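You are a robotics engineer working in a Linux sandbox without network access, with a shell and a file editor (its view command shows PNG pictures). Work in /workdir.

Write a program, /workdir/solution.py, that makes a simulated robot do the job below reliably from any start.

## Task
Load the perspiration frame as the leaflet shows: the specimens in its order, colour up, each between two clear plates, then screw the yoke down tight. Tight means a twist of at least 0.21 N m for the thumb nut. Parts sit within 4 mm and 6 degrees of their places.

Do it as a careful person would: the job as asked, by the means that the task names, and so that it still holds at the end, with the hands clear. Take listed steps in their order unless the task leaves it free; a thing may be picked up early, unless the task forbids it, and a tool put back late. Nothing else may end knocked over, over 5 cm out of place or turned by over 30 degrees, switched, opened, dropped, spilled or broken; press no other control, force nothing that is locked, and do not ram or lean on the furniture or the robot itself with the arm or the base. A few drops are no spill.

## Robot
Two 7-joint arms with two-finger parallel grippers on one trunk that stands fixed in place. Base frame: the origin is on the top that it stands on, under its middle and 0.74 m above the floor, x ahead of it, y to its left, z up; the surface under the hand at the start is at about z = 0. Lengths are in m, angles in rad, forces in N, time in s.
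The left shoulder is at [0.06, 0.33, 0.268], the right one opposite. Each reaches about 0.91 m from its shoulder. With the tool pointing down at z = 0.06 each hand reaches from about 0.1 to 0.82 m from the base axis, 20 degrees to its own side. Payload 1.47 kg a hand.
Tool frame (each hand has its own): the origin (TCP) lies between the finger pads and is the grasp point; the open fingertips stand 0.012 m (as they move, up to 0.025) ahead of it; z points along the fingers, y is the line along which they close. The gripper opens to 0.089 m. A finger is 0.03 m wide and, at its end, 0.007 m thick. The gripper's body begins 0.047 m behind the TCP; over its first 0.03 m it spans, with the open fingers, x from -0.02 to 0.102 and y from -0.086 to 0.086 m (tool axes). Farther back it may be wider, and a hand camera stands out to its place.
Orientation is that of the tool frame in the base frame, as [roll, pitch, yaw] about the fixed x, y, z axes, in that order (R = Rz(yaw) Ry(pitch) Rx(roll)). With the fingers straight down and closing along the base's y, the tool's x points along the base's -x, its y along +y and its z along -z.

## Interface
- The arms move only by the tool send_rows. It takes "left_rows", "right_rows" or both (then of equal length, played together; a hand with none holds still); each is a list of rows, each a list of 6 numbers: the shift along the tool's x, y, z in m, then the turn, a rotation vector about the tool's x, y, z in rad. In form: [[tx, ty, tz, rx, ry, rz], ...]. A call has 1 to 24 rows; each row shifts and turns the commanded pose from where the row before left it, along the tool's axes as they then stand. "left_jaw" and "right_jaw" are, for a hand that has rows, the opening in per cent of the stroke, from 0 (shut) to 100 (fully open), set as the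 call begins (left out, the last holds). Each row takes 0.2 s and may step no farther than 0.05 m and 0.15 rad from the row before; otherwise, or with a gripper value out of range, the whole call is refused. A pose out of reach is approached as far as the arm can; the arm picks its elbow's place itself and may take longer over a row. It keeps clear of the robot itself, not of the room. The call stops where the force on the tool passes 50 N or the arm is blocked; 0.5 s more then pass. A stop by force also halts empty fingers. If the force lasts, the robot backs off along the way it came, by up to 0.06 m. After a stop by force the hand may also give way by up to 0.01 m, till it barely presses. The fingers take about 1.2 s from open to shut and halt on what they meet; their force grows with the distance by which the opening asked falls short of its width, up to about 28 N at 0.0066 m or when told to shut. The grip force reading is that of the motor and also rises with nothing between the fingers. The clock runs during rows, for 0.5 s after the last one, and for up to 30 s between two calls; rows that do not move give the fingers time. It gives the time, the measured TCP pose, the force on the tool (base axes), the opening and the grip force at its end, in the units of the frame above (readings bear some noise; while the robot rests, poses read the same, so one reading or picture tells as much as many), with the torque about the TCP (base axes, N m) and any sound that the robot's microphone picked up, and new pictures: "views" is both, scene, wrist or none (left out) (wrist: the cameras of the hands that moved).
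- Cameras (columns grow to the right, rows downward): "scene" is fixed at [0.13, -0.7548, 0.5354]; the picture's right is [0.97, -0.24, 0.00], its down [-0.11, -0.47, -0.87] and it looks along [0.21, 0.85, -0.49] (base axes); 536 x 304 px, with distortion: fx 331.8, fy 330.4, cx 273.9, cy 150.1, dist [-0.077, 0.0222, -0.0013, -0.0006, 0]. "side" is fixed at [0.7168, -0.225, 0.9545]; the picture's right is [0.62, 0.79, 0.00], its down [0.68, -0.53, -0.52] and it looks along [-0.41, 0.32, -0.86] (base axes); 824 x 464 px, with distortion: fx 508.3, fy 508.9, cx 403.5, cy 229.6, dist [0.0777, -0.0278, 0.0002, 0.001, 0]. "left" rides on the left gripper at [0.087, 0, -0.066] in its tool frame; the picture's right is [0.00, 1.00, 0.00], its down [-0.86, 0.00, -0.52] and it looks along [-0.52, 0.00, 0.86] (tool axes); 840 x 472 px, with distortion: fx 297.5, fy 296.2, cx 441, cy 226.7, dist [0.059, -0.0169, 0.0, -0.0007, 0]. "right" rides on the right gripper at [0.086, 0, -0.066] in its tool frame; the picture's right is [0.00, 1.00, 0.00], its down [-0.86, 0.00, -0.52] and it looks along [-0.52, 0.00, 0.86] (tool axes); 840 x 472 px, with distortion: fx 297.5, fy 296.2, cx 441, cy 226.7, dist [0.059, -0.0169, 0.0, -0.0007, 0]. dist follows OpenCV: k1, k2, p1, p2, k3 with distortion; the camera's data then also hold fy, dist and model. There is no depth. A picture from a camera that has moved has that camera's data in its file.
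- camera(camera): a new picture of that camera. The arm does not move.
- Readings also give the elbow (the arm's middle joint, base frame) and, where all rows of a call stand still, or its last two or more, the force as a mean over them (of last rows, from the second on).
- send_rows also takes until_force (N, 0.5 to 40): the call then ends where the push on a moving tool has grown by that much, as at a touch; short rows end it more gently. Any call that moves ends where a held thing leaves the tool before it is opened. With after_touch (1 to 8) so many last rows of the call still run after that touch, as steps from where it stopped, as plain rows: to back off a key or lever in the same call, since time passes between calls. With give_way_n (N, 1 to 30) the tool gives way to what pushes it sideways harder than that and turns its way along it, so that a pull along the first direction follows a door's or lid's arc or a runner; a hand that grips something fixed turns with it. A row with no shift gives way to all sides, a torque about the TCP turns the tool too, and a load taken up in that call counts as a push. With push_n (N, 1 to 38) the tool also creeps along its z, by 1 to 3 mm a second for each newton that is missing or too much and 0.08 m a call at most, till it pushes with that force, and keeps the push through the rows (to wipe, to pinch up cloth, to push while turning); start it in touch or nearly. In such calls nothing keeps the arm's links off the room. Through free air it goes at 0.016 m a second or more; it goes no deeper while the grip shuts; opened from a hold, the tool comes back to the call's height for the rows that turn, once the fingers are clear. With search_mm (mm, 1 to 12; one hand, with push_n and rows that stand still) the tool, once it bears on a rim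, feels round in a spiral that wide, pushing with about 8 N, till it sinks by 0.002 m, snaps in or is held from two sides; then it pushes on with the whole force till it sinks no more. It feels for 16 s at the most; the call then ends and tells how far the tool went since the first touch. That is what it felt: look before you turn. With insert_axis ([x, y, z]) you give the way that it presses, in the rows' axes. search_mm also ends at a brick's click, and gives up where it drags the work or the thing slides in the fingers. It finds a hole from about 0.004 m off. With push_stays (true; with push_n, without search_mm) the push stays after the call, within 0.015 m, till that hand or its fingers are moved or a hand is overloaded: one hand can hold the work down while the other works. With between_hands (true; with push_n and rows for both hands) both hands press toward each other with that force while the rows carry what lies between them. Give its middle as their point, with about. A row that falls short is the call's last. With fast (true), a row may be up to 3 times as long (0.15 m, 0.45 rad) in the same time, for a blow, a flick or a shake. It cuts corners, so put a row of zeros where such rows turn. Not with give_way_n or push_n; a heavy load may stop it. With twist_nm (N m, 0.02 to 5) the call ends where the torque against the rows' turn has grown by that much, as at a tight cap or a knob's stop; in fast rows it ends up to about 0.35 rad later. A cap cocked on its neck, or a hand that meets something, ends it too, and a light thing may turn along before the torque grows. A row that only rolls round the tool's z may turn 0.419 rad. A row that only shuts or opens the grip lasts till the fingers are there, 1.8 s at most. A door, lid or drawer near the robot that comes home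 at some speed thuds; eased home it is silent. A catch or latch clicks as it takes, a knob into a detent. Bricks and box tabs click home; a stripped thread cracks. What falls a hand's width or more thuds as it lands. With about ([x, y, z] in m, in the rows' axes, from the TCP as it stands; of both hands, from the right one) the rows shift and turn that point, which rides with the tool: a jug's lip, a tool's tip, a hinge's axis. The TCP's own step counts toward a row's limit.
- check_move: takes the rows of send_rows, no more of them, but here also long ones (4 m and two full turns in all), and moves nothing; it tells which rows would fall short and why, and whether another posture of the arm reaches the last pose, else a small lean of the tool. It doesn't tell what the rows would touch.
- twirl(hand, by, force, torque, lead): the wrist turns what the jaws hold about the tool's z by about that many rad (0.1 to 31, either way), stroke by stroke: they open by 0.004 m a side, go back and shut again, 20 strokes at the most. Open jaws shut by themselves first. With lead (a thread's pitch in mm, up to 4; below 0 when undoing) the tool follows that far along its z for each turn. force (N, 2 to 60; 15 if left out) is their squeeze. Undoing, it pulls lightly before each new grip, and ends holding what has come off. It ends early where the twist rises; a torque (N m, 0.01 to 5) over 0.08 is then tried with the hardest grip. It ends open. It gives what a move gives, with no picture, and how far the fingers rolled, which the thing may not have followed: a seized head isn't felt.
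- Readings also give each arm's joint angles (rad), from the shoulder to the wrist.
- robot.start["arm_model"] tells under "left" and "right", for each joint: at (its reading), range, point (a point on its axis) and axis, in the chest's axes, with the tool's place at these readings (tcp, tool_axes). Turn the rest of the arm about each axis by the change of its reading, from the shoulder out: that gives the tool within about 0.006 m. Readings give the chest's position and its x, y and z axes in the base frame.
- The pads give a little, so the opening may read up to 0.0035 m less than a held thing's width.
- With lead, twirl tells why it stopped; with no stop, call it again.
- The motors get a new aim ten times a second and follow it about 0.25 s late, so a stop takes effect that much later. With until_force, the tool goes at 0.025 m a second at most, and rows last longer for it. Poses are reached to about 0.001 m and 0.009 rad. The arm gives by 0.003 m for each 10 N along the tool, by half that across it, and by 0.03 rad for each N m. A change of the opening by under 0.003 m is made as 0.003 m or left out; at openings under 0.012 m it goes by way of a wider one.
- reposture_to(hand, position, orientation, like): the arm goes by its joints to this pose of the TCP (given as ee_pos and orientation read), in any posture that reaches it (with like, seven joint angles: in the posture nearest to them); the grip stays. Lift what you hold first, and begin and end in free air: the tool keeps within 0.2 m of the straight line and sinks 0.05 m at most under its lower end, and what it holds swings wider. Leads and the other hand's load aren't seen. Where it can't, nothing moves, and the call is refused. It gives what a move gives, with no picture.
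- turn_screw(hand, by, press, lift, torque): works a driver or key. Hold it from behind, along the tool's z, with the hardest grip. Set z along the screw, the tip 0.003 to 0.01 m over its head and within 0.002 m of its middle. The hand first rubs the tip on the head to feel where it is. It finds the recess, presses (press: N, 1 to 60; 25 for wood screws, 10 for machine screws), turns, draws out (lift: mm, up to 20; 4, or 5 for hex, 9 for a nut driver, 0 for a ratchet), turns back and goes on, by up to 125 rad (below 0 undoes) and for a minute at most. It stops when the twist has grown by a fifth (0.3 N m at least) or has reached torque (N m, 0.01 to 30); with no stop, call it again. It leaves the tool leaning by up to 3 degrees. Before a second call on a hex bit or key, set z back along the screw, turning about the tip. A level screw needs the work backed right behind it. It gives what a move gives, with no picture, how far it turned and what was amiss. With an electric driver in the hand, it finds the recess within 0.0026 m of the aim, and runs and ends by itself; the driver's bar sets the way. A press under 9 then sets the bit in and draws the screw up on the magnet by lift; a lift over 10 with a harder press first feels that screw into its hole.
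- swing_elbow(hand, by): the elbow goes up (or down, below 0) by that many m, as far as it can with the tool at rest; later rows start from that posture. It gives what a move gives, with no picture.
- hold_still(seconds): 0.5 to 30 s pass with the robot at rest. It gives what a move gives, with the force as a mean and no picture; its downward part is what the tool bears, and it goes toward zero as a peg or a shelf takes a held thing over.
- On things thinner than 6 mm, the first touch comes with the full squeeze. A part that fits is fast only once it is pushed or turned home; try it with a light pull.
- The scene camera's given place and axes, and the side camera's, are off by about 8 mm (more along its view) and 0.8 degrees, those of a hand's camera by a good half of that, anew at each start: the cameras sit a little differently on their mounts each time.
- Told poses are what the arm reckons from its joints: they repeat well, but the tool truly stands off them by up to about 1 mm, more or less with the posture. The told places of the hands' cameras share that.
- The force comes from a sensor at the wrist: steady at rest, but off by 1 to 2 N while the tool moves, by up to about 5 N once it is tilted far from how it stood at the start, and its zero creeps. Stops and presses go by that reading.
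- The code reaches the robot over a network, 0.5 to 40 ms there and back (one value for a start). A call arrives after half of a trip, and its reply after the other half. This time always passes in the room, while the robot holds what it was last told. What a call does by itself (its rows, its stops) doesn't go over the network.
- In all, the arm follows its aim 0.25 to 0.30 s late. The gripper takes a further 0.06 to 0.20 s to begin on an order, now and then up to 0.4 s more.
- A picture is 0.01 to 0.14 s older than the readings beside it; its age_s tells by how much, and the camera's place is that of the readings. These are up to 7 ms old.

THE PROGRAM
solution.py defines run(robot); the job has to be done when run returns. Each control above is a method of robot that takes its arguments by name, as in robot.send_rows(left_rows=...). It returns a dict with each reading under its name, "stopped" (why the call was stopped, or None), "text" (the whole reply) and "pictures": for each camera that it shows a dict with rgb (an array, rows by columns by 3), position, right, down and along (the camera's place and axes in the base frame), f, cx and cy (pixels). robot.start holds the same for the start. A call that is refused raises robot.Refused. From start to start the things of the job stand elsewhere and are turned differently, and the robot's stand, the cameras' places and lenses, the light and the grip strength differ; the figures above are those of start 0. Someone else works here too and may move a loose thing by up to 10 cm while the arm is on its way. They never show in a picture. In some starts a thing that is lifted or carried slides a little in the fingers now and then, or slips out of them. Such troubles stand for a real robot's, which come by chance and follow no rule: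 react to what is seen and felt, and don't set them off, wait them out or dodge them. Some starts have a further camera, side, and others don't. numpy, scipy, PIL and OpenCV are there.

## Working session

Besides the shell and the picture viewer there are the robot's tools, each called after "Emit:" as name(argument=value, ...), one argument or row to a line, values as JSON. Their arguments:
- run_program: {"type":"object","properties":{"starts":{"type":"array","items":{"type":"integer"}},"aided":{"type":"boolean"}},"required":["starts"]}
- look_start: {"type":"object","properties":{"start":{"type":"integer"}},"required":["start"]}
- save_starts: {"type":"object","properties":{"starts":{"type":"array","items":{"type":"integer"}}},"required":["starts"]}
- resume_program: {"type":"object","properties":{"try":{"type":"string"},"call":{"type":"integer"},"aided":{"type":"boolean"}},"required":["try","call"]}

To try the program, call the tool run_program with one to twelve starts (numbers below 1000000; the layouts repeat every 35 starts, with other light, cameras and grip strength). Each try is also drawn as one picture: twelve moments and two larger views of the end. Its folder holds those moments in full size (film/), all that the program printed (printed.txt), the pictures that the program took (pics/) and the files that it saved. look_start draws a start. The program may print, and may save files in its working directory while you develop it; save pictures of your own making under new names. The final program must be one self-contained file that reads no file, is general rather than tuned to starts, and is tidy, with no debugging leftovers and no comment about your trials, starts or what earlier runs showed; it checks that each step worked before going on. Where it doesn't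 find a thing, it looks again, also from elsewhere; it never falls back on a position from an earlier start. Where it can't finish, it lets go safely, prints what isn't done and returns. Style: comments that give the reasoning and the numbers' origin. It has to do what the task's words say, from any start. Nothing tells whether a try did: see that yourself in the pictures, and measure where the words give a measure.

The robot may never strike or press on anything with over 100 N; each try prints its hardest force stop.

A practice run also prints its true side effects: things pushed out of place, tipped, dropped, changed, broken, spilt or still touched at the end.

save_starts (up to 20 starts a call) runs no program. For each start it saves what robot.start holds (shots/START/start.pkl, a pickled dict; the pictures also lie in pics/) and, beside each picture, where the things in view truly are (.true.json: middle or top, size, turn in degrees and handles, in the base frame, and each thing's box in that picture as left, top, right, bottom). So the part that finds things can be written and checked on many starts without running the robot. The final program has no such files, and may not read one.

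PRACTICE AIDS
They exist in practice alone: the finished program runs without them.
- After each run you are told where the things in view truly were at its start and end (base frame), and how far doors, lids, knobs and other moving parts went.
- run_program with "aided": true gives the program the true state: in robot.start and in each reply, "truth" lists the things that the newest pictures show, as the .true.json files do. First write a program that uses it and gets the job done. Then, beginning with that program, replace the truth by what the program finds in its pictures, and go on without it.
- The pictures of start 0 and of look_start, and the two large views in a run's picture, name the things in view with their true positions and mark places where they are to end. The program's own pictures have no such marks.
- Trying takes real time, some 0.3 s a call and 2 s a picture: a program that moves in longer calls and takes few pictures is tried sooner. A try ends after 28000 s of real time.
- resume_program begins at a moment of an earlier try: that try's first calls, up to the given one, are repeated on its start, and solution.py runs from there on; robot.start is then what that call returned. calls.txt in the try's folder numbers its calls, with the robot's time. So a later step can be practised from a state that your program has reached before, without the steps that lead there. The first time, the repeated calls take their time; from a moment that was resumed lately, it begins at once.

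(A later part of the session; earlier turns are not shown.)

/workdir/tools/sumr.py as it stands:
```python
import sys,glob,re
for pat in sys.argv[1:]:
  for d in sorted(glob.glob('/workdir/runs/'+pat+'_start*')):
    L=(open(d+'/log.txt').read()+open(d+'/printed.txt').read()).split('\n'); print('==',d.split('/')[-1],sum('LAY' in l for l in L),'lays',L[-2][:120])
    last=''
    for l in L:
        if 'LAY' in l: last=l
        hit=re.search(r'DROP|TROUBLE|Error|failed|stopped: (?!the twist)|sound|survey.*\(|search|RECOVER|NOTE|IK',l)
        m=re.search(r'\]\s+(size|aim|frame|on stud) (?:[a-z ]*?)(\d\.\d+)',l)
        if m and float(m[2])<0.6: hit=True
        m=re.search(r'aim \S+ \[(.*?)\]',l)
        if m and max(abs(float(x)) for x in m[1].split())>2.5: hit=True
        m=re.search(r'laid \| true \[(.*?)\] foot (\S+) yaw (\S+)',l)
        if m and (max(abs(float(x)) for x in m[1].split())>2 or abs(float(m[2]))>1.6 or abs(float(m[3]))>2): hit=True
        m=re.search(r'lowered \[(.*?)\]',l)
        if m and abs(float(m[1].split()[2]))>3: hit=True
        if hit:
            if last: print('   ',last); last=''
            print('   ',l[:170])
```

Emit:
run_program(
  starts=[73,85,91,94,96,98,99,102,39,22],
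  aided=true,
)

```text
start 73: the program ran to its end; ended at 2419 s after 1418 calls; force stops 0; side effects: none; picture: runs/040_start73/film.png
truly, at the start (base frame, m): frame base middle [0.28, -0.232, 0.045], turned -180.0 degrees; acrylic plate middle [0.178, -0.001, 0.015], turned -5.0 degrees; webbing specimen middle [0.251, -0.529, 0.013], turned 15.0 degrees; acrylic plate middle [0.185, 0.089, 0.015], turned -5.0 degrees; webbing specimen middle [0.214, -0.388, 0.013], turned 15.0 degrees; acrylic plate middle [0.193, 0.178, 0.015], turned -5.0 degrees; webbing specimen middle [0.269, -0.6, 0.013], turned 15.0 degrees; acrylic plate middle [0.44, 0.122, 0.015], turned -9.0 degrees; webbing specimen middle [0.233, -0.458, 0.013], turned 15.0 degrees; acrylic plate middle [0.454, 0.211, 0.015], turned -9.0 degrees; pressure plate middle [0.426, 0.034, 0.023], turned -9.0 degrees; yoke bar middle [0.447, -0.242, 0.004], turned 100.0 degrees; thumb nut middle [0.403, -0.491, 0.008], turned -144.0 degrees; thumb nut middle [0.23, -0.089, 0.008], turned -85.0 degrees; plate rest middle [0.44, 0.122, 0.006], turned -99.0 degrees; plate rest middle [0.242, -0.494, 0.006], turned -75.0 degrees
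truly, at the end (base frame, m): frame base middle [0.296, -0.209, 0.045], turned 164.0 degrees; acrylic plate middle [0.178, -0.001, 0.015], turned -5.0 degrees; webbing specimen middle [0.251, -0.529, 0.013], turned 15.0 degrees; acrylic plate middle [0.185, 0.089, 0.015], turned -5.0 degrees; webbing specimen middle [0.214, -0.388, 0.013], turned 15.0 degrees; acrylic plate middle [0.193, 0.178, 0.015], turned -5.0 degrees; webbing specimen middle [0.269, -0.6, 0.013], turned 15.0 degrees; acrylic plate middle [0.323, -0.075, 0.003], turned -58.0 degrees; webbing specimen middle [0.233, -0.458, 0.013], turned 15.0 degrees; acrylic plate middle [0.422, 0.135, 0.015], turned -4.0 degrees; pressure plate middle [0.421, -0.036, 0.023], turned -15.0 degrees; yoke bar middle [0.447, -0.242, 0.004], turned 100.0 degrees; thumb nut middle [0.403, -0.491, 0.008], turned -144.0 degrees; thumb nut middle [0.23, -0.089, 0.008], turned -85.0 degrees; plate rest middle [0.242, -0.494, 0.006], turned -75.0 degrees
the clear plate has slipped out of the fingers; looking again
a clear plate can't be picked up; looking again
a clear plate can't be picked up; looking again
a clear plate can't be picked up; looking again
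a clear plate can't be picked up; looking again
a clear plate can't be picked up; looking again
TROUBLE a clear plate can't be picked up
real 1612

start 85: the program ran to its end; ended at 1538 s after 813 calls; force stops 0; side effects: none; picture: runs/040_start85/film.png
truly, at the start (base frame, m): frame base middle [0.181, 0.148, 0.045], turned 159.0 degrees; acrylic plate middle [0.188, 0.343, 0.015], turned -4.0 degrees; webbing specimen middle [0.184, -0.153, 0.013], turned -21.0 degrees; acrylic plate middle [0.194, 0.433, 0.015], turned -4.0 degrees; webbing specimen middle [0.236, -0.016, 0.013], turned -21.0 degrees; acrylic plate middle [0.201, 0.522, 0.015], turned -4.0 degrees; webbing specimen middle [0.159, -0.221, 0.013], turned -21.0 degrees; acrylic plate middle [0.453, 0.453, 0.015], turned 12.0 degrees; webbing specimen middle [0.21, -0.085, 0.013], turned -21.0 degrees; acrylic plate middle [0.433, 0.541, 0.015], turned 12.0 degrees; pressure plate middle [0.472, 0.365, 0.023], turned 12.0 degrees; yoke bar middle [0.45, 0.064, 0.004], turned -74.0 degrees; thumb nut middle [0.365, -0.221, 0.008], turned 147.0 degrees; thumb nut middle [0.458, 0.239, 0.008], turned -40.0 degrees; plate rest middle [0.453, 0.453, 0.006], turned -78.0 degrees; plate rest middle [0.194, 0.433, 0.006], turned -94.0 degrees
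truly, at the end (base frame, m): frame base middle [0.243, 0.111, 0.045], turned 148.0 degrees; acrylic plate middle [0.243, 0.112, 0.046], turned -32.0 degrees; webbing specimen middle [0.243, 0.111, 0.02], turned -32.0 degrees; acrylic plate middle [0.243, 0.112, 0.039], turned 148.0 degrees; webbing specimen middle [0.243, 0.111, 0.028], turned -32.0 degrees; acrylic plate middle [0.242, 0.112, 0.031], turned -33.0 degrees; webbing specimen middle [0.243, 0.112, 0.035], turned -32.0 degrees; acrylic plate middle [0.242, 0.111, 0.024], turned -32.0 degrees; webbing specimen middle [0.243, 0.112, 0.042], turned -32.0 degrees; acrylic plate middle [0.243, 0.112, 0.016], turned -32.0 degrees; pressure plate middle [0.243, 0.111, 0.06], turned -32.0 degrees; yoke bar middle [0.243, 0.111, 0.074], turned -32.0 degrees; thumb nut middle [0.296, 0.078, 0.086], turned -64.0 degrees; thumb nut middle [0.19, 0.145, 0.086], turned -145.0 degrees; plate rest middle [0.453, 0.453, 0.006], turned -78.0 degrees
the yellow specimen has slipped out of the fingers; looking again
DONE
real 1066

start 91: the program ran to its end; ended at 1416 s after 764 calls; force stops 0; side effects: none; picture: runs/040_start91/film.png
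truly, at the start (base frame, m): frame base middle [0.239, 0.262, 0.045], turned -72.0 degrees; acrylic plate middle [0.197, 0.446, 0.015], turned -13.0 degrees; webbing specimen middle [0.38, -0.04, 0.013], turned -3.0 degrees; acrylic plate middle [0.217, 0.533, 0.015], turned -13.0 degrees; webbing specimen middle [0.388, 0.106, 0.013], turned -3.0 degrees; acrylic plate middle [0.236, 0.621, 0.015], turned -13.0 degrees; webbing specimen middle [0.376, -0.113, 0.013], turned -3.0 degrees; acrylic plate middle [0.442, 0.497, 0.015], turned -6.0 degrees; webbing specimen middle [0.384, 0.033, 0.013], turned -3.0 degrees; acrylic plate middle [0.452, 0.586, 0.015], turned -6.0 degrees; pressure plate middle [0.433, 0.407, 0.023], turned -6.0 degrees; yoke bar middle [0.367, 0.258, 0.004], turned 92.0 degrees; thumb nut middle [0.484, 0.195, 0.008], turned -31.0 degrees; thumb nut middle [0.541, -0.103, 0.008], turned 80.0 degrees; plate rest middle [0.217, 0.533, 0.006], turned -103.0 degrees; plate rest middle [0.382, -0.004, 0.006], turned -93.0 degrees
truly, at the end (base frame, m): frame base middle [0.245, 0.14, 0.045], turned -85.0 degrees; acrylic plate middle [0.246, 0.141, 0.046], turned -85.0 degrees; webbing specimen middle [0.245, 0.141, 0.02], turned 95.0 degrees; acrylic plate middle [0.245, 0.14, 0.039], turned -84.0 degrees; webbing specimen middle [0.246, 0.141, 0.028], turned 96.0 degrees; acrylic plate middle [0.246, 0.14, 0.031], turned -85.0 degrees; webbing specimen middle [0.246, 0.141, 0.035], turned 96.0 degrees; acrylic plate middle [0.245, 0.14, 0.024], turned -85.0 degrees; webbing specimen middle [0.247, 0.141, 0.042], turned 96.0 degrees; acrylic plate middle [0.246, 0.14, 0.016], turned -85.0 degrees; pressure plate middle [0.246,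 0.14, 0.06], turned -84.0 degrees; yoke bar middle [0.246, 0.141, 0.075], turned 95.0 degrees; thumb nut middle [0.239, 0.203, 0.086], turned 7.0 degrees; thumb nut middle [0.251, 0.078, 0.087], turned 78.0 degrees; plate rest middle [0.217, 0.533, 0.006], turned -103.0 degrees; plate rest middle [0.442, 0.497, 0.006], turned -96.0 degrees
the green specimen has slipped out of the fingers; looking again
the green specimen has slipped out of the fingers; looking again
DONE
real 972

start 94: the program ran to its end; ended at 272 s after 160 calls; force stops 0; side effects: none; picture: runs/040_start94/film.png
truly, at the start (base frame, m): frame base middle [0.207, -0.19, 0.045], turned 176.0 degrees; acrylic plate middle [0.154, -0.024, 0.015], turned -9.0 degrees; webbing specimen middle [0.258, -0.482, 0.013], turned -21.0 degrees; acrylic plate middle [0.168, 0.064, 0.015], turned -9.0 degrees; webbing specimen middle [0.309, -0.345, 0.013], turned -21.0 degrees; acrylic plate middle [0.182, 0.153, 0.015], turned -9.0 degrees; webbing specimen middle [0.232, -0.55, 0.013], turned -21.0 degrees; acrylic plate middle [0.459, 0.083, 0.015], turned 3.0 degrees; webbing specimen middle [0.283, -0.414, 0.013], turned -21.0 degrees; acrylic plate middle [0.454, 0.173, 0.015], turned 3.0 degrees; pressure plate middle [0.455, -0.023, 0.023], turned 61.0 degrees; yoke bar middle [0.408, -0.237, 0.004], turned -94.0 degrees; thumb nut middle [0.443, -0.375, 0.008], turned -89.0 degrees; thumb nut middle [0.411, -0.531, 0.008], turned -4.0 degrees; plate rest middle [0.27, -0.448, 0.006], turned -111.0 degrees; plate rest middle [0.459, 0.083, 0.006], turned -87.0 degrees
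truly, at the end (base frame, m): frame base middle [0.207, -0.19, 0.045], turned 176.0 degrees; acrylic plate middle [0.154, -0.024, 0.015], turned -9.0 degrees; webbing specimen middle [0.258, -0.482, 0.013], turned -21.0 degrees; acrylic plate middle [0.168, 0.064, 0.015], turned -9.0 degrees; webbing specimen middle [0.309, -0.345, 0.013], turned -21.0 degrees; acrylic plate middle [0.182, 0.153, 0.015], turned -9.0 degrees; webbing specimen middle [0.232, -0.55, 0.013], turned -21.0 degrees; acrylic plate middle [0.459, 0.083, 0.015], turned 3.0 degrees; webbing specimen middle [0.283, -0.414, 0.013], turned -21.0 degrees; acrylic plate middle [0.454, 0.173, 0.015], turned 3.0 degrees; pressure plate middle [0.455, -0.023, 0.023], turned 61.0 degrees; yoke bar middle [0.408, -0.237, 0.004], turned -94.0 degrees; thumb nut middle [0.443, -0.375, 0.008], turned -89.0 degrees; thumb nut middle [0.411, -0.531, 0.008], turned -4.0 degrees; plate rest middle [0.27, -0.448, 0.006], turned -111.0 degrees
the left camera can't be calibrated; looking again
the frame is not to be seen; looking again
the left camera can't be calibrated; looking again
the frame is not to be seen; looking again
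the frame is not to be seen; looking again
TROUBLE the left camera can't be calibrated
real 268

start 96: the program ran to its end; ended at 1536 s after 816 calls; force stops 0; side effects: none; picture: runs/040_start96/film.png
truly, at the start (base frame, m): frame base middle [0.222, 0.264, 0.045], turned 145.0 degrees; acrylic plate middle [0.095, 0.454, 0.015], turned -24.0 degrees; webbing specimen middle [0.184, -0.059, 0.013], turned -13.0 degrees; acrylic plate middle [0.132, 0.536, 0.015], turned -24.0 degrees; webbing specimen middle [0.217, 0.084, 0.013], turned -13.0 degrees; acrylic plate middle [0.169, 0.618, 0.015], turned -24.0 degrees; webbing specimen middle [0.167, -0.13, 0.013], turned -13.0 degrees; acrylic plate middle [0.423, 0.498, 0.015], turned -4.0 degrees; webbing specimen middle [0.201, 0.013, 0.013], turned -13.0 degrees; acrylic plate middle [0.429, 0.588, 0.015], turned -4.0 degrees; pressure plate middle [0.397, 0.407, 0.023], turned 5.0 degrees; yoke bar middle [0.382, -0.034, 0.004], turned -172.0 degrees; thumb nut middle [0.373, 0.168, 0.008], turned -136.0 degrees; thumb nut middle [0.413, -0.161, 0.008], turned 140.0 degrees; plate rest middle [0.423, 0.498, 0.006], turned -94.0 degrees; leaflet middle [0.606, 0.13, 0.133], turned -90.0 degrees
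truly, at the end (base frame, m): frame base middle [0.341, 0.282, 0.045], turned -176.0 degrees; acrylic plate middle [0.341, 0.281, 0.046], turned 4.0 degrees; webbing specimen middle [0.341, 0.282, 0.02], turned 4.0 degrees; acrylic plate middle [0.341, 0.281, 0.039], turned -176.0 degrees; webbing specimen middle [0.342, 0.281, 0.028], turned 4.0 degrees; acrylic plate middle [0.341, 0.281, 0.031], turned 4.0 degrees; webbing specimen middle [0.341, 0.281, 0.035], turned 5.0 degrees; acrylic plate middle [0.342, 0.281, 0.024], turned 5.0 degrees; webbing specimen middle [0.34, 0.284, 0.042], turned -176.0 degrees; acrylic plate middle [0.341, 0.281, 0.016], turned -176.0 degrees; pressure plate middle [0.341, 0.282, 0.06], turned 5.0 degrees; yoke bar middle [0.341, 0.281, 0.074], turned 5.0 degrees; thumb nut middle [0.278, 0.277, 0.086], turned -73.0 degrees; thumb nut middle [0.403, 0.286, 0.086], turned 13.0 degrees; plate rest middle [0.423, 0.497, 0.006], turned -94.0 degrees; plate rest middle [0.132, 0.536, 0.006], turned -114.0 degrees
the green specimen has slipped out of the fingers; looking again
the green specimen has slipped out of the fingers; looking again
the green specimen has slipped out of the fingers; looking again
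the green specimen has slipped out of the fingers; looking again
DONE
real 1059

start 98: the program ran to its end; ended at 1356 s after 770 calls; force stops 0; side effects: none; picture: runs/040_start98/film.png
truly, at the start (base frame, m): frame base middle [0.171, 0.157, 0.045], turned -173.0 degrees; acrylic plate middle [0.296, 0.314, 0.015], turned 6.0 degrees; webbing specimen middle [0.274, -0.159, 0.013], turned 13.0 degrees; acrylic plate middle [0.287, 0.403, 0.015], turned 6.0 degrees; webbing specimen middle [0.241, -0.017, 0.013], turned 13.0 degrees; acrylic plate middle [0.278, 0.493, 0.015], turned 6.0 degrees; webbing specimen middle [0.29, -0.23, 0.013], turned 13.0 degrees; acrylic plate middle [0.449, 0.424, 0.015], turned 0.0 degrees; webbing specimen middle [0.257, -0.088, 0.013], turned 13.0 degrees; acrylic plate middle [0.449, 0.514, 0.015], turned 0.0 degrees; pressure plate middle [0.441, 0.322, 0.023], turned 30.0 degrees; yoke bar middle [0.428, 0.116, 0.004], turned -53.0 degrees; thumb nut middle [0.401, -0.11, 0.008], turned 146.0 degrees; thumb nut middle [0.472, -0.066, 0.008], turned 31.0 degrees; leaflet middle [0.66, 0.023, 0.133], turned -90.0 degrees; plate rest middle [0.449, 0.424, 0.006], turned -90.0 degrees
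truly, at the end (base frame, m): frame base middle [0.213, 0.134, 0.045], turned -152.0 degrees; acrylic plate middle [0.212, 0.134, 0.039], turned 28.0 degrees; webbing specimen middle [0.212, 0.135, 0.02], turned 28.0 degrees; acrylic plate middle [0.212, 0.134, 0.046], turned 28.0 degrees; webbing specimen middle [0.213, 0.134, 0.028], turned 28.0 degrees; acrylic plate middle [0.213, 0.133, 0.031], turned -151.0 degrees; webbing specimen middle [0.213, 0.133, 0.035], turned 29.0 degrees; acrylic plate middle [0.212, 0.134, 0.024], turned 29.0 degrees; webbing specimen middle [0.213, 0.134, 0.042], turned 28.0 degrees; acrylic plate middle [0.212, 0.134, 0.016], turned 29.0 degrees; pressure plate middle [0.213, 0.134, 0.06], turned 28.0 degrees; yoke bar middle [0.212, 0.133, 0.075], turned 29.0 degrees; thumb nut middle [0.268, 0.164, 0.086], turned 169.0 degrees; thumb nut middle [0.158, 0.104, 0.087], turned 10.0 degrees
the right hand finds no way there; looking again
the right hand finds no way there; looking again
DONE
real 924

start 99: the program ran to its end; ended at 1162 s after 650 calls; force stops 0; side effects: none; picture: runs/040_start99/film.png
truly, at the start (base frame, m): frame base middle [0.186, 0.191, 0.045], turned 121.0 degrees; acrylic plate middle [0.287, 0.392, 0.015], turned 1.0 degrees; webbing specimen middle [0.246, -0.118, 0.013], turned -5.0 degrees; acrylic plate middle [0.285, 0.482, 0.015], turned 1.0 degrees; webbing specimen middle [0.257, 0.028, 0.013], turned -5.0 degrees; acrylic plate middle [0.283, 0.572, 0.015], turned 1.0 degrees; webbing specimen middle [0.24, -0.191, 0.013], turned -5.0 degrees; acrylic plate middle [0.434, 0.439, 0.015], turned 7.0 degrees; webbing specimen middle [0.252, -0.045, 0.013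], turned -5.0 degrees; acrylic plate middle [0.423, 0.528, 0.015], turned 7.0 degrees; pressure plate middle [0.444, 0.35, 0.023], turned 7.0 degrees; yoke bar middle [0.111, -0.12, 0.004], turned -59.0 degrees; thumb nut middle [0.384, 0.106, 0.008], turned 106.0 degrees; thumb nut middle [0.466, 0.138, 0.008], turned -130.0 degrees; plate rest middle [0.285, 0.482, 0.006], turned -89.0 degrees; leaflet middle [0.654, 0.131, 0.133], turned -88.0 degrees
truly, at the end (base frame, m): frame base middle [0.325, 0.214, 0.045], turned 179.0 degrees; acrylic plate middle [0.325, 0.214, 0.046], turned -1.0 degrees; webbing specimen middle [0.326, 0.214, 0.02], turned -1.0 degrees; acrylic plate middle [0.325, 0.214, 0.039], turned -1.0 degrees; webbing specimen middle [0.326, 0.214, 0.028], turned -1.0 degrees; acrylic plate middle [0.325, 0.214, 0.031], turned -1.0 degrees; webbing specimen middle [0.326, 0.214, 0.035], turned 0.0 degrees; acrylic plate middle [0.326, 0.214, 0.024], turned -1.0 degrees; webbing specimen middle [0.326, 0.214, 0.042], turned -1.0 degrees; acrylic plate middle [0.326, 0.214, 0.016], turned -1.0 degrees; pressure plate middle [0.324, 0.215, 0.06], turned -1.0 degrees; yoke bar middle [0.325, 0.214, 0.075], turned 179.0 degrees; thumb nut middle [0.388, 0.213, 0.086], turned -67.0 degrees; thumb nut middle [0.263, 0.215, 0.087], turned -124.0 degrees; plate rest middle [0.285, 0.482, 0.006], turned -89.0 degrees; plate rest middle [0.434, 0.439, 0.006], turned -83.0 degrees
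DONE
real 805

start 102: the program ran to its end; ended at 1476 s after 809 calls; force stops 0; side effects: none; picture: runs/040_start102/film.png
truly, at the start (base frame, m): frame base middle [0.24, -0.21, 0.045], turned 155.0 degrees; acrylic plate middle [0.215, 0.003, 0.015], turned 23.0 degrees; webbing specimen middle [0.219, -0.541, 0.013], turned -8.0 degrees; acrylic plate middle [0.18, 0.086, 0.015], turned 23.0 degrees; webbing specimen middle [0.24, -0.396, 0.013], turned -8.0 degrees; acrylic plate middle [0.144, 0.169, 0.015], turned 23.0 degrees; webbing specimen middle [0.208, -0.613, 0.013], turned -8.0 degrees; acrylic plate middle [0.466, 0.106, 0.015], turned 13.0 degrees; webbing specimen middle [0.229, -0.468, 0.013], turned -8.0 degrees; acrylic plate middle [0.446, 0.193, 0.015], turned 13.0 degrees; pressure plate middle [0.487, 0.018, 0.023], turned 13.0 degrees; yoke bar middle [0.444, -0.401, 0.004], turned -56.0 degrees; thumb nut middle [0.529, -0.564, 0.008], turned -26.0 degrees; thumb nut middle [0.47, -0.26, 0.008], turned -145.0 degrees; plate rest middle [0.466, 0.106, 0.006], turned -77.0 degrees; leaflet middle [0.641, -0.299, 0.133], turned -89.0 degrees
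truly, at the end (base frame, m): frame base middle [0.264, -0.189, 0.045], turned 134.0 degrees; acrylic plate middle [0.264, -0.188, 0.031], turned -46.0 degrees; webbing specimen middle [0.264, -0.188, 0.02], turned 134.0 degrees; acrylic plate middle [0.264, -0.188, 0.024], turned -47.0 degrees; webbing specimen middle [0.264, -0.188, 0.028], turned 134.0 degrees; acrylic plate middle [0.264, -0.188, 0.046], turned -47.0 degrees; webbing specimen middle [0.264, -0.188, 0.035], turned 134.0 degrees; acrylic plate middle [0.264, -0.187, 0.016], turned -46.0 degrees; webbing specimen middle [0.264, -0.188, 0.042], turned -46.0 degrees; acrylic plate middle [0.264, -0.188, 0.039], turned -46.0 degrees; pressure plate middle [0.263, -0.188, 0.06], turned -46.0 degrees; yoke bar middle [0.263, -0.188, 0.074], turned -46.0 degrees; thumb nut middle [0.307, -0.234, 0.086], turned 142.0 degrees; thumb nut middle [0.221, -0.143, 0.086], turned -44.0 degrees; plate rest middle [0.224, -0.505, 0.006], turned -98.0 degrees
the clear plate has slipped out of the fingers; looking again
DONE
real 1048

start 39: the program ran to its end; ended at 2300 s after 1218 calls; force stops 0; side effects: none; picture: runs/040_start39/film.png
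truly, at the start (base frame, m): frame base middle [0.525, -0.111, 0.045], turned 104.0 degrees; acrylic plate middle [0.372, -0.099, 0.015], turned 109.0 degrees; webbing specimen middle [0.818, -0.094, 0.013], turned 108.0 degrees; acrylic plate middle [0.287, -0.128, 0.015], turned 109.0 degrees; webbing specimen middle [0.679, -0.138, 0.013], turned 108.0 degrees; acrylic plate middle [0.202, -0.157, 0.015], turned 109.0 degrees; webbing specimen middle [0.887, -0.071, 0.013], turned 108.0 degrees; acrylic plate middle [0.263, 0.129, 0.015], turned 90.0 degrees; webbing specimen middle [0.748, -0.116, 0.013], turned 108.0 degrees; acrylic plate middle [0.173, 0.13, 0.015], turned 90.0 degrees; pressure plate middle [0.353, 0.129, 0.023], turned 90.0 degrees; yoke bar middle [0.542, 0.041, 0.004], turned -163.0 degrees; thumb nut middle [0.723, 0.037, 0.008], turned -1.0 degrees; thumb nut middle [0.637, 0.123, 0.008], turned 28.0 degrees; plate rest middle [0.287, -0.128, 0.006], turned 19.0 degrees; plate rest middle [0.263, 0.129, 0.006], turned 0.0 degrees
truly, at the end (base frame, m): frame base middle [0.524, -0.11, 0.045], turned 104.0 degrees; acrylic plate middle [0.525, -0.111, 0.031], turned 104.0 degrees; webbing specimen middle [0.525, -0.109, 0.02], turned 104.0 degrees; acrylic plate middle [0.525, -0.11, 0.016], turned 104.0 degrees; webbing specimen middle [0.522, -0.111, 0.027], turned 104.0 degrees; acrylic plate middle [0.524, -0.109, 0.046], turned 104.0 degrees; webbing specimen middle [0.524, -0.11, 0.035], turned 103.0 degrees; acrylic plate middle [0.525, -0.111, 0.024], turned 104.0 degrees; webbing specimen middle [0.526, -0.109, 0.042], turned 103.0 degrees; acrylic plate middle [0.525, -0.111, 0.038], turned 104.0 degrees; pressure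 plate middle [0.524, -0.11, 0.059], turned 104.0 degrees; yoke bar middle [0.524, -0.111, 0.074], turned 104.0 degrees; thumb nut middle [0.722, 0.037, 0.008], turned -1.0 degrees; thumb nut middle [0.51, -0.05, 0.094], turned -30.0 degrees; leaflet middle [0.635, 0.279, 0.133], turned 0.0 degrees
the right hand falls short; looking again
the right hand falls short; looking again
the right hand falls short; looking again
the right hand falls short; looking again
the right hand falls short; looking again
the green specimen has slipped out of the fingers; looking again
the clear plate has slipped out of the fingers; looking again
the blue specimen has slipped out of the fingers; looking again
the blue specimen has slipped out of the fingers; looking again
the blue specimen has slipped out of the fingers; looking again
the clear plate has slipped out of the fingers; looking again
the green specimen has slipped out of the fingers; looking again
TROUBLE the left hand falls short
real 1690

start 22: the program ran to its end; ended at 1600 s after 761 calls; force stops 0; side effects: none; picture: runs/040_start22/film.png
truly, at the start (base frame, m): frame base middle [0.434, -0.002, 0.045], turned 3.0 degrees; acrylic plate middle [0.598, 0.173, 0.015], turned -88.0 degrees; webbing specimen middle [0.144, 0.15, 0.013], turned -65.0 degrees; acrylic plate middle [0.688, 0.176, 0.015], turned -88.0 degrees; webbing specimen middle [0.276, 0.213, 0.013], turned -65.0 degrees; acrylic plate middle [0.777, 0.18, 0.015], turned -88.0 degrees; webbing specimen middle [0.079, 0.118, 0.013], turned -65.0 degrees; acrylic plate middle [0.712, -0.112, 0.015], turned -100.0 degrees; webbing specimen middle [0.21, 0.181, 0.013], turned -65.0 degrees; acrylic plate middle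 [0.8, -0.127, 0.015], turned -100.0 degrees; pressure plate middle [0.623, -0.097, 0.023], turned -100.0 degrees; yoke bar middle [0.368, -0.132, 0.004], turned 23.0 degrees; thumb nut middle [0.211, -0.064, 0.008], turned 78.0 degrees; thumb nut middle [0.476, 0.115, 0.008], turned 47.0 degrees; leaflet middle [0.382, -0.306, 0.133], turned -178.0 degrees; plate rest middle [0.712, -0.112, 0.006], turned 170.0 degrees
truly, at the end (base frame, m): frame base middle [0.434, -0.002, 0.045], turned 3.0 degrees; acrylic plate middle [0.435, -0.003, 0.016], turned -177.0 degrees; webbing specimen middle [0.433, -0.002, 0.02], turned 3.0 degrees; acrylic plate middle [0.434, -0.002, 0.031], turned -177.0 degrees; webbing specimen middle [0.434, -0.002, 0.028], turned -177.0 degrees; acrylic plate middle [0.435, -0.003, 0.039], turned -177.0 degrees; webbing specimen middle [0.433, -0.002, 0.035], turned 3.0 degrees; acrylic plate middle [0.433, -0.002, 0.024], turned 3.0 degrees; webbing specimen middle [0.433, -0.002, 0.042], turned 3.0 degrees; acrylic plate middle [0.433, -0.002, 0.046], turned 3.0 degrees; pressure plate middle [0.434, -0.002, 0.06], turned 3.0 degrees; yoke bar middle [0.433, -0.002, 0.074], turned 3.0 degrees; thumb nut middle [0.371, -0.005, 0.087], turned -149.0 degrees; thumb nut middle [0.496, 0.001, 0.086], turned 143.0 degrees; leaflet middle [0.382, -0.306, 0.133], turned -178.0 degrees
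the right hand finds no way there; looking again
DONE
real 1188
```

```bash
cd /workdir; cut -c1-170 runs/040_start94/log.txt | head -70
```

```text
[19] survey [ 0.55 -0.2 ] []
[24]   read [[0.108, 0.0, 0.0, 0.0], [0.006, 0.0, 0.0, 0.088], [0.004, 0.113, 0.0, 0.0], [0.002, 0.001, 0.072, 0.0]]
[31]   calib 0.4772727272727273 [ 212.5 -190.7   -0.4    0.1    0.   176.2]
[34]   calib 0.45454545454545453 [ 199.7 -187.9    0.6   -0.     0.2  176.3]
[37]   calib 0.4431818181818182 [ 208.4 -193.1   11.9    0.8    0.7  176.6]
[40]   calib 0.48863636363636365 [ 199.7 -189.9   -2.    -0.1    0.1  176.3]
[43]   calib 0.45454545454545453 [ 199.6 -186.9   -1.7   -0.2    0.2  176.3]
[46]   calib 0.4659090909090909 [ 201.6 -184.6   -3.    -0.     0.   176.2]
[49]   calib 0.4772727272727273 [ 211.  -192.     7.    -0.    -0.   176.2]
[52]   calib 0.4659090909090909 [ 199.7 -186.6   -1.8   -0.1    0.2  176.3]
[55]   calib 0.4772727272727273 [ 200.5 -193.8   -4.3   -0.     0.4  176.4]
[55]   NOTE the left camera can't be calibrated
[58]   frame 0.51 [-10.3   5.7   0.7   0.1] | true [ 7.4 -3.9] foot -0.7 yaw -0.4 tilt 0
[58]   frame 0.51 [-1.5  5.7  0.9  0.1] | true [-1.5 -3.9] foot -0.9 yaw -0.3 tilt 0
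[61]   frame 0.52 [-6.6 -3.9 13.   0.1] | true [3.7 5.8] foot -13.0 yaw -0.4 tilt 0
[61]   frame 0.47 [-1.4 -3.8  7.1  0.2] | true [-1.5  5.6] foot -7.1 yaw -0.4 tilt 0
  [62] check:  3: the arm would meet the other arm; short by 0.001 m and 0.07 rad; anothe
  [63] check:  3: the arm would meet the other arm; short by 0.0 m and 0.052 rad; another
  [64] check:  3: the arm would meet the other arm; short by 0.003 m and 0.367 rad; anoth
  [65] check:  3: the arm would meet the other arm; short by 0.003 m and 0.367 rad; anoth
  [66] check:  3: the arm would meet the other arm; short by 0.003 m and 0.367 rad; anoth
  [67] check:  3: the arm would meet the other arm; short by 0.003 m and 0.367 rad; anoth
[67]   reposture left [ 0.71 -0.83  0.5   2.63  0.37  1.3  -2.09] inf 1.0
[73]   frame 0.5 [2.8 7.2 1.  0. ] | true [-5.7 -5.4] foot -1.0 yaw -0.3 tilt 0
[73]   frame 0.5 [2.8 7.2 1.6 0. ] | true [-5.7 -5.3] foot -1.6 yaw -0.3 tilt 0
[73]   NOTE the frame is not to be seen
[76]   frame 0.5 [2.7 6.8 0.4 0. ] | true [-5.7 -4.9] foot -0.4 yaw -0.3 tilt 0
[76]   frame 0.49 [-6.3  1.3 -0.6  0. ] | true [3.3 0.5] foot 0.6 yaw -0.3 tilt 0
[79]   frame 0.59 [-10.9   0.3  -0.5   0. ] | true [7.9 1.5] foot 0.5 yaw -0.3 tilt 0
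[82]   calib 0.5172413793103449 [ 207.7 -195.8   10.     0.2   -0.3  176.4]
[85]   calib 0.4659090909090909 [ 217.6 -188.6   -2.3   -0.2   -0.   176.2]
[88]   calib 0.5454545454545454 [ 208.2 -193.    12.4    1.     0.6  176.7]
[91]   calib 0.4659090909090909 [ 201.3 -191.4    5.5    0.1    0.2  176.3]
[94]   calib 0.43529411764705883 [ 216.2 -188.9    3.7   -0.1   -0.1  176.2]
[97]   calib 0.45454545454545453 [ 218.7 -194.5   -5.9   -0.1   -0.1  176.5]
[100]   calib 0.48863636363636365 [ 212.4 -198.7   -0.2    0.1   -0.3  176.3]
[103]   calib 0.4235294117647059 [ 218.8 -187.4   -2.5   -0.    -0.1  176.2]
[106]   calib 0.4659090909090909 [ 220.2 -183.8   -6.4    0.1    0.2  176.3]
[106]   NOTE the left camera can't be calibrated
[109]   frame 0.49 [-0.1  0.1  1.9 -0.1] | true [8.  1.5] foot -1.4 yaw -0.2 tilt 0
[109]   frame 0.49 [-0.1 -0.   1.7 -0.1] | true [8.1 1.6] foot -1.1 yaw -0.2 tilt 0
[112]   frame 0.53 [ 4.1 -4.3  7.1  0.1] | true [3.9 5.8] foot -6.6 yaw -0.4 tilt 0
[112]   frame 0.53 [ 4.1 -4.3  8.5  0.1] | true [3.8 5.8] foot -8.0 yaw -0.4 tilt 0
[116]   frame 0.48 [ 5.2  1.2  0.1 -0. ] | true [2.8 0.3] foot 0.4 yaw -0.2 tilt 0
[116]   frame 0.48 [ 5.6  6.7  1.  -0. ] | true [ 2.3 -5.1] foot -0.5 yaw -0.3 tilt 0
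[116]   NOTE the frame is not to be seen
[119]   frame 0.48 [ 5.1  1.3  0.  -0. ] | true [2.8 0.3] foot 0.5 yaw -0.2 tilt 0
[119]   frame 0.48 [ 5.6  6.7  1.1 -0. ] | true [ 2.3 -5.2] foot -0.6 yaw -0.3 tilt 0
[122]   frame 0.49 [ 0.2  0.1  2.  -0. ] | true [7.8 1.4] foot -1.5 yaw -0.3 tilt 0
[122]   frame 0.48 [ 0.1 -0.   1.8 -0. ] | true [7.8 1.6] foot -1.2 yaw -0.3 tilt 0
[126]   frame 0.5 [ 5.7 -4.   4.8  0.1] | true [2.2 5.5] foot -4.2 yaw -0.4 tilt 0
[126]   frame 0.53 [ 6.  -2.3  7.2 -0.1] | true [1.9 3.8] foot -6.7 yaw -0.2 tilt 0
[126]   NOTE the frame is not to be seen
[129]   frame 0.47 [11.7 -4.1  8.3  0.1] | true [-3.8  5.6] foot -7.7 yaw -0.4 tilt 0
[129]   frame 0.56 [ 6.5 -3.6  9.9 -0.1] | true [1.4 5.1] foot -9.4 yaw -0.2 tilt 0
[133]   calib 0.9431818181818182 [ 210.1 -189.5   19.3    0.2    0.4  176.2]
[136]   calib 0.4431818181818182 [ 207.  -192.6   10.8    0.5    0.4  176.5]
[139]   calib 0.5 [ 209.7 -196.9    4.5    0.1   -0.3  176.2]
[142]   calib 0.4772727272727273 [ 210.2 -191.1    4.2    0.     0.   176.2]
[145]   calib 0.4772727272727273 [ 216.3 -188.9    1.5   -0.1   -0.2  176.2]
[148]   calib 0.4431818181818182 [ 213.3 -193.4   12.1    0.7   -0.5  176.5]
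[151]   calib 0.5227272727272727 [ 204.3 -195.    13.9    0.2    0.2  176.3]
[154]   calib 0.4482758620689655 [ 214.  -195.5    8.3    0.4   -0.2  176.3]
[157]   calib 0.45454545454545453 [ 206.4 -191.4    8.7   -0.4   -0.2  176. ]
[157]   NOTE the left camera can't be calibrated
```

```bash
cd /workdir; python3 tools/sumr.py 040 > /tmp/s.txt; awk '/^== 040_start73/{f=1} /^== 040_start85/{f=0} f' /tmp/s.txt | cut -c1-170 | head -60
```

```text
== 040_start73 7 lays real 1612
    [49]   NOTE frame gap 0.0076 [0.5 1.4 0.1] -0.0625 59.58482525520163 0.05
    [50]   NOTE frame moved 0.0076 [-7.6 -2.5 -0.1] [ -5.3 -44.4  -0.4  -0.4  -0.3   0.6]
    [55]   NOTE hemmed 0.005378806845438511
    [55] LAY clear plate
      [66] send_rows stopped: stopped in row 7 (left hand): the held thing left the tool
    [66]   NOTE the clear plate has slipped out of the fingers
    [66]   DROPPED clear plate [ 374.8  -29.5  140.1 -178.9   19.6   -0. ]
    [78]   frame 0.51 [-2.2 -0.6 -0.8  0.1] | true [1.8 0.4] foot 0.5 yaw 0.7 tilt 0
    [78]   frame 0.57 [-1.6  1.  -0.1  0. ] | true [ 1.3 -1.1] foot -0.2 yaw 0.8 tilt 0
    [78]   RECOVER clear plate 2.49 [ 11.2 200.7   6.2] [  0. -14.] | true [ 0.6 -0.2] foot -6.4 yaw 0.5 tilt 15
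    [78] LAY clear plate
    [85]   pick failed 0.0725
    [97]   frame 0.44 [-0.4 -1.7 -0.9  0.1] | true [1.7 0.7] foot 0.7 yaw 0.8 tilt 0
    [97]   RECOVER clear plate 2.35 [ 10.8 199.9   5.8] [  0. -14.] | true [0.1 0.6] foot -6.5 yaw 0.7 tilt 15
    [104]   pick failed 0.0725
    [115]   RECOVER clear plate 2.51 [ 11.9 201.3   6.5] [  0. -14.] | true [0.  0.5] foot -6.0 yaw 0.6 tilt 15
    [123]   pick failed 0.0443
    [135]   frame 0.46 [-0.2 -0.6 -0.3 -0.1] | true [1.5 0.2] foot 0.8 yaw 0.7 tilt 0
    [135]   RECOVER clear plate 2.5 [ 11.6 193.8   5.1] [  0. -12.] | true [0.1 0.7] foot -5.5 yaw 0.2 tilt 13
    [143]   pick failed 0.05
    [155]   frame 0.44 [ 0.3 -2.9 -1.1  0.3] | true [1.1 1. ] foot 0.6 yaw 0.7 tilt 0
    [155]   RECOVER clear plate 2.57 [ 11.4 186.7  -1.2] [ 1. -0.] | true [ 0.7 -0.5] foot 0.6 yaw 0.3 tilt 0
    [165]   pick failed 0.0504
    [177]   frame 0.44 [ 0.1 -2.  -1.   0.3] | true [1.7 0.4] foot 0.3 yaw 0.8 tilt 0
    [177]   RECOVER clear plate 2.67 [ 10.7 186.   -1.3] [1. 0.] | true [0.6 0.1] foot 0.6 yaw 0.5 tilt 0
    [187]   pick failed 0.0496
    [199]   frame 0.48 [-0.3 -2.4 -0.9  0.2] | true [1.8 0.8] foot 0.3 yaw 0.7 tilt 0
    [199]   RECOVER clear plate 2.72 [  8.2 178.2  -1. ] [ 0. -1.] | true [ 0.2 -0. ] foot 0.7 yaw 0.4 tilt 0
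    [208]   pick failed 0.0716
    [220]   frame 0.53 [ 0.  -1.9 -0.5  0.3] | true [1.3 0.4] foot 0.3 yaw 0.7 tilt 0
    [220]   RECOVER clear plate 2.72 [  8.  178.6  -1. ] [0. 0.] | true [0.1 0.3] foot 0.8 yaw 0.4 tilt 0
    [229]   pick failed 0.0716
    [241]   frame 0.53 [-0.  -2.1 -0.4  0.3] | true [1.  0.7] foot 0.3 yaw 0.7 tilt 0
    [241]   RECOVER clear plate 2.61 [  8.6 178.4  -1.2] [ 0. -0.] | true [0.2 0.2] foot 0.9 yaw 0.4 tilt 0
    [250]   pick failed 0.0716
    [261]   RECOVER clear plate 2.51 [  9.6 179.5  -0.8] [ 1. -1.] | true [ 0.1 -0. ] foot 1.0 yaw 0.4 tilt 0
    [272]   pick failed 0.05
    [284]   frame 0.48 [ 0.4 -1.  -0.  -0.1] | true [1.1 0.8] foot 0.2 yaw 0.7 tilt 0
    [284]   RECOVER clear plate 2.63 [  9.8 178.7  -1. ] [ 0. -0.] | true [-0.2 -0.4] foot 0.8 yaw 0.5 tilt 0
    [284]   NOTE a clear plate can't be picked up
    [287] LAY clear plate
    [297]   pick failed 0.0504
    [308]   RECOVER clear plate 2.53 [  9.9 178.   -0.3] [ 0. -1.] | true [-0.4  0.2] foot 0.7 yaw -0.1 tilt 0
    [318]   pick failed 0.0508
    [330]   frame 0.52 [-0.2 -0.9 -0.3 -0.1] | true [1.3 0.4] foot 0.7 yaw 0.8 tilt 0
    [330]   RECOVER clear plate 2.63 [  9.4 176.5  -0.9] [0. 0.] | true [0.8 0.3] foot 0.7 yaw 0.1 tilt 0
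    [340]   pick failed 0.05
    [351]   RECOVER clear plate 2.61 [  8.5 172.8  -0.3] [ 0. -0.] | true [ 0.2 -0.3] foot 0.7 yaw 0.0 tilt 0
    [361]   pick failed 0.0504
    [373]   RECOVER clear plate 2.68 [  8.  169.4  -0.3] [1. 0.] | true [-0.1  0.4] foot 0.4 yaw 0.7 tilt 0
    [382]   pick failed 0.072
    [394]   RECOVER clear plate 2.67 [  7.8 170.   -0.4] [ 0. -0.] | true [-0.   0.1] foot 0.7 yaw -0.2 tilt 0
    [404]   pick failed 0.0504
    [415]   RECOVER clear plate 2.54 [  7.2 168.1  -0.6] [-0. -2.] | true [0.1 0.4] foot 1.2 yaw 0.3 tilt 0
    [425]   pick failed 0.05
    [437]   RECOVER clear plate 2.51 [  7.4 168.5  -0.5] [0. 1.] | true [0.1 0.6] foot 0.9 yaw 0.3 tilt 0
    [447]   pick failed 0.0504
    [459]   RECOVER clear plate 2.47 [  6.7 166.4  -0.8] [ 1. -0.] | true [0.1 0.2] foot 1.1 yaw 0.4 tilt 0
    [469]   pick failed 0.0504
```

```bash
cd /workdir; cat dev/p2a_view.py dev/p2c_fit.py
```

```text
# ----------------------------------------------------------------------------------------------
# Pictures
# ----------------------------------------------------------------------------------------------
class View:
    """A picture of a hand camera. Colours are kept as logarithms, so that a contrast reads
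    the same in bright and in dim light."""

    def __init__(self, arm, picture):
        self.arm, self.tool = arm, arm.pose
        self.focus = np.array([picture["f"], picture["fy"]])
        self.middle = np.array([picture["cx"], picture["cy"]])
        self.lens = picture["dist"]
        self.log = np.log(cv2.GaussianBlur(picture["rgb"].astype(np.float32), (0, 0), 0.7) + 12)
        self.free = np.ones(self.log.shape[:2], np.float32)      # 0 where something hides the top
        self.free[440:] = 0                                      # the palm
        spare = 0.001 if arm.calibrated else 0.006               # the mount is some 4 mm off
        inner, tip = arm.gap / 2 - spare, fingertip(arm.gap) + spare
        for side in (1, -1):
            for front, back in (((0.008, 0.0), (0.016, 0.045)), ((0.02, 0.043), (0.04, 0.064))):
                self.hide(apply(self.tool, [(x, side * (inner + y), tip - behind)
                                            for thick, behind in (front, back)
                                            for x in (-0.016, 0.016)
                                            for y in (0, thick + 2 * spare)]))

    @property
    def camera(self):
        return self.tool @ self.arm.mount

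    def project(self, points, camera=None):
        """The pixels of points; far outside the picture for those that the lens can't see."""
        seen = apply(inverse(self.camera if camera is None else camera), points)
        x, y = np.moveaxis(seen[..., :2] / np.maximum(seen[..., 2:], 1e-3), -1, 0)
        k1, k2, p1, p2, k3 = self.lens
        r2 = np.minimum(x * x + y * y, 3.0)
        swell = 1 + r2 * (k1 + r2 * (k2 + r2 * k3))
        bent = np.stack([x * swell + 2 * p1 * x * y + p2 * (r2 + 2 * x * x),
                         y * swell + 2 * p2 * x * y + p1 * (r2 + 2 * y * y)], -1)
        return np.clip(bent * self.focus + self.middle, -5000, 5000)

    def hull(self, points):
        return cv2.convexHull(np.rint(self.project(points)).astype(np.int32))

    def hide(self, points):
        cv2.fillConvexPoly(self.free, self.hull(points), 0)

    def without(self, boxes):
        view = copy.copy(self)
        view.free = self.free.copy()
        for box in boxes:
            view.hide(box)
        return view

    def read(self, pixels):
        """The colours at a grid of pixels, with the tint taken off, and which of them count."""
        pixels = pixels.astype(np.float32)
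        colours = cv2.remap(self.log, pixels, None, cv2.INTER_LINEAR,
                            borderMode=cv2.BORDER_REPLICATE)
        return colours - self.arm.cast, cv2.remap(self.free, pixels, None, cv2.INTER_LINEAR) > 0.99

    def patch(self, pose, xs, ys, z=0.0):
        """What is seen on a grid in the plane of a pose."""
        x, y = np.meshgrid(xs, ys)
        return self.read(self.project(apply(pose, np.stack([x, y, np.full_like(x, z)], -1))))


def hue(colours):
    """A colour without its brightness, as a complex number: the angle is the hue (red at 0,
    green at 120 degrees, blue at 240) and the size tells how strong it is."""
    return colours @ np.exp(2j * np.pi / 3 * np.arange(3)).astype(np.complex64)


# ----------------------------------------------------------------------------------------------
# Measuring a part to a fraction of a millimetre
# ----------------------------------------------------------------------------------------------
def circle(x, z, radius, count):
    angles = np.arange(count) * 2 * np.pi / count
    ring = np.c_[np.cos(angles), np.sin(angles), 0 * angles]
    return (x, 0, z) + radius * ring, ring


def wireframe(kind, eye):
    """Points on the edges of a part that show from eye (given in the part's axes), and the
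    level direction square to the edge at each. The chamfer shows as part of a side. A side
    that faces the eye ends at its foot, which the eye can't make out on a clear plate."""
    if kind in (NUT, UPTURNED_NUT):
        drop = HUB_HEIGHT * (kind is UPTURNED_NUT)
        foot, outward = circle(0, HUB_HEIGHT - drop, kind.width / 2, 40)
        top = circle(0, kind.thickness - drop - 0.0002, kind.width / 2 - kind.chamfer, 40)[0]
        facing = ((eye - foot) * outward).sum(1) > 0
        pieces = [(np.where(facing[:, None], foot, top), outward),
                  circle(0, kind.thickness, NUT_BORE / 2 + drop / 10, 32)]
        if drop:        # the hub's rim shows against its side
            pieces.append((circle(0, kind.thickness, HUB_WIDTH / 2, 40)[0][facing], outward[facing]))
        return tuple(np.vstack(a) for a in zip(*pieces))
    pieces = []
    for axis, sign in itertools.product((0, 1), (1, -1)):
        out, run = np.roll((kind.length / 2, kind.width / 2), -axis)
        outward, along = sign * np.eye(3)[axis], np.eye(3)[1 - axis]
        count = 44 if kind is FRAME else 24         # of a loaded frame only the corners may show
        line = out * outward + np.linspace(-1, 1, count)[:, None] * (run - 0.002) * along
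        top = line + (0, 0, kind.thickness) - kind.chamfer * outward
        foot = line + (0, 0, kind.chamfer)
        sight = eye - out * outward
        spread = sight @ outward / (sight @ sight) * kind.thickness    # the side's width in rad
        if spread <= 0 or kind is PLATE:
            edges = [top]
        else:       # under four pixels apart, the two edges blur into one
            edges = [top, foot] if spread > 0.013 else [(top + foot) / 2]
        pieces += [(edge, np.tile(outward, (len(edge), 1))) for edge in edges]
    if kind is YOKE:
        pieces += [circle(x, kind.thickness, YOKE_BORE / 2, 16) for x in (STUD_X, -STUD_X)]
    return tuple(np.vstack(a) for a in zip(*pieces))


class Edges:
    """How sharply the colour changes across a part's outline, for each point of the outline
    and each offset from it in half pixels."""

    def __init__(self, view, kind, pose, spans):
        eye = apply(inverse(pose), view.camera[:3, 3])
        points, outward = wireframe(kind, eye)
        pixels = view.project(apply(pose, points))
        along = view.project(apply(pose, points + 1e-4 * np.cross(outward, (0, 0, 1)))) - pixels
        along /= np.linalg.norm(along, axis=1, keepdims=True) + 1e-9
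        across = along[:, ::-1] * (1, -1)        # outward, for a part seen from above
        # Pixels across the edge for each m or rad that the part moves by.
        rates = np.stack([((view.project(apply(pose @ nudge(step), points)) - pixels) * across)
                          .sum(1) / 1e-4 for step in 1e-4 * np.eye(6)], 1)
        self.reach = int(2 * min(70, (np.abs(rates) @ spans).max()) + 24)
        offsets = np.arange(-self.reach - 2, self.reach + 3) / 2
        lines = pixels[:, None] + offsets[:, None] * across[:, None]
        reads = [view.read(lines + k * along[:, None]) for k in (-1.5, 0, 1.5)]
        colours = np.mean([np.exp(c) for c, _ in reads], axis=0)
        free = reads[1][1][:, 4:] & reads[1][1][:, :-4]
        fall = colours[:, :-4] - colours[:, 4:]
        self.slope = np.linalg.norm(fall, axis=-1) * free
        if kind in SPECIMENS:       # mostly where its colour ends: steel may glint beside it
            self.slope = 1.5 * np.abs(hue(fall)) * free + 0.2 * self.slope
        elif kind is PLATE:         # a side that shows is darker than the face
            self.slope *= (fall.sum(-1) > 0) | (((eye - points) * outward).sum(1) < 0)[:, None]
        # Grain makes steps of up to 4 % of the brightness; a plate's edge makes 10 to 30 %.
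        step = np.maximum(self.slope / np.linalg.norm(colours[:, 2:-2], axis=-1) - 0.04, 0)
        ridge = self.slope >= cv2.dilate(self.slope, np.ones((1, 5)))
        self.ridges = (ridge * step / (step + 0.06)).astype(np.float32)
        if kind in SPECIMENS:       # its stitches make edges too, but with webbing beyond them
            webbing = has_hue(np.log(colours[:, 2:-2]), kind.hue, 0.2, 20).astype(np.float32)
            self.ridges *= np.roll(cv2.blur(webbing, (13, 1)), -12, 1) < 0.4
        self.shown = free[:, self.reach]
        self.points, self.outward, self.pixels = points, outward, pixels
        self.across, self.rates = across, rates

    def best_change(self, spans, blur):
        """The change of pose, from a grid, that brings the most points onto edges. Returns
        the grid's steps as well."""
        steps = blur / np.percentile(np.abs(self.rates), 90, axis=0).clip(1)
        axes = [np.arange(-n, n + 1) * step for step, n in zip(steps, np.rint(spans / steps))]
        changes = np.stack(np.meshgrid(*axes), -1).reshape(-1, 6).astype(np.float32)
        spread = np.max([np.roll(self.ridges, k, 1) * (1 - (k / (2 * blur + 1)) ** 2)
                         for k in range(-2 * blur, 2 * blur + 1)], axis=0)
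        spread[:, [0, -1]] = 0
        score = np.zeros(len(changes))
        for profile, rate in zip(spread, self.rates):
            score += profile.take(np.rint(2 * changes @ rate).astype(int) + self.reach, mode="clip")
        score -= 2 * ((changes / np.maximum(spans, steps)) ** 2).sum(1)     # ties go to the nearer
        return changes[score.argmax()], steps

    def offsets(self, within=2.5):
        """The offset in pixels of the clearest edge close to each point, and its weight."""
        near = np.arange(-int(2 * within), int(2 * within) + 1)
        weighed = self.ridges[:, self.reach + near] * (1 - (near / (2 * within + 1)) ** 2)
        rows, at = np.arange(len(weighed)), self.reach + near[weighed.argmax(1)]
        before, top, after = (self.slope[rows, at + k] for k in (-1, 0, 1))
        between_cells = 0.5 * (before - after) / np.minimum(before - 2 * top + after, -1e-6)
        return (at - self.reach + between_cells.clip(-1, 1)) / 2, weighed.max(1) * self.shown


def polish(views, kind, pose, play):
    """Draw a part's outline onto the edges next to it, by least squares within the play. Returns
    the pose and the share of the outline that bears it out."""
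    moved, play = np.zeros(6), np.array(play, float)
    for tolerance in (4.0, 2.5, 1.5, 1.0, 0.8):
        edges = [Edges(view, kind, pose, np.zeros(6)) for view in views]
        offsets, weights = np.hstack([e.offsets(tolerance + 1.5) for e in edges])
        weights = weights / (1 + (offsets / tolerance) ** 2) ** 2
        rates = np.vstack([e.rates for e in edges]) * play
        normal = rates.T * weights @ rates + np.eye(6)
        change = np.linalg.solve(normal, rates.T @ (weights * offsets) - moved)
        pose, moved = pose @ nudge(change * play), moved + change
    # Both the length and the width have to be borne out, by eight points each at the least.
    hits = (np.abs(offsets) < 1.2) & (weights > 0.12)
    groups = np.vstack([e.shown[:, None] & (np.abs(e.outward[:, :2]) > 0.7) for e in edges]).T
    return pose, min(hits[group].sum() / max(8, group.sum()) for group in groups)


def measure(view, kind, pose, spans, play=(0,) * 6):
    """Fit a part's outline to a view. The pose may be off by spans (shifts and turns in the
    part's axes), which a grid is searched for, and by the smaller play."""
    spans, play = np.array(spans, float), np.maximum(spans, play)
    for blur in (3, 1):
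        change, steps = Edges(view, kind, pose, spans).best_change(spans, blur)
        pose, spans = pose @ nudge(change), np.minimum(spans, 1.5 * steps)
    return polish([view], kind, pose, play)


def fit_mount(arm, views, poses):
    """The camera's place on the tool with which the frame's outline, as fitted in each view
    by itself, comes out at one level place in all of them. Returns the two places, and what
    is left of the misfit in pixels."""
    marks = []
    for view, pose in zip(views, poses):
        edges = Edges(view, FRAME, pose, np.zeros(6))
        offsets, weights = edges.offsets()
        good = (weights > 0.3) & (np.abs(offsets) < 1.2)
        seen = edges.pixels + offsets[:, None] * edges.across
        # A fit may have the frame either way round.
        turn = flat_pose(0, 0, 0, np.pi * np.rint((heading(pose) - heading(poses[0])) / np.pi))
        marks.append((view, apply(turn, edges.points[good]), seen[good], edges.across[good]))

    def misfit(unknown):
        frame, mount = flat_pose(*unknown[6:8], 0, unknown[8]), arm.mount @ nudge(unknown[:6])
        errors = [((view.project(apply(frame, points), view.tool @ mount) - seen) * across).sum(1)
                  for view, points, seen, across in marks]
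        # The mount is off by some 4 mm and 0.4 degrees. The two dozen points of a side share
        # the arm's own error of half a pixel, so against that each is worth only 2.5 pixels.
        return np.concatenate(errors + [2.5 * unknown[:6] / np.repeat((0.004, 0.007), 3)])

    guess = np.r_[np.zeros(6), poses[0][:2, 3], heading(poses[0])]
    result = least_squares(misfit, guess, x_scale=0.001)
    return (arm.mount @ nudge(result.x[:6]), flat_pose(*result.x[6:8], 0, result.x[8]),
            np.percentile(np.abs(result.fun), 80))
```

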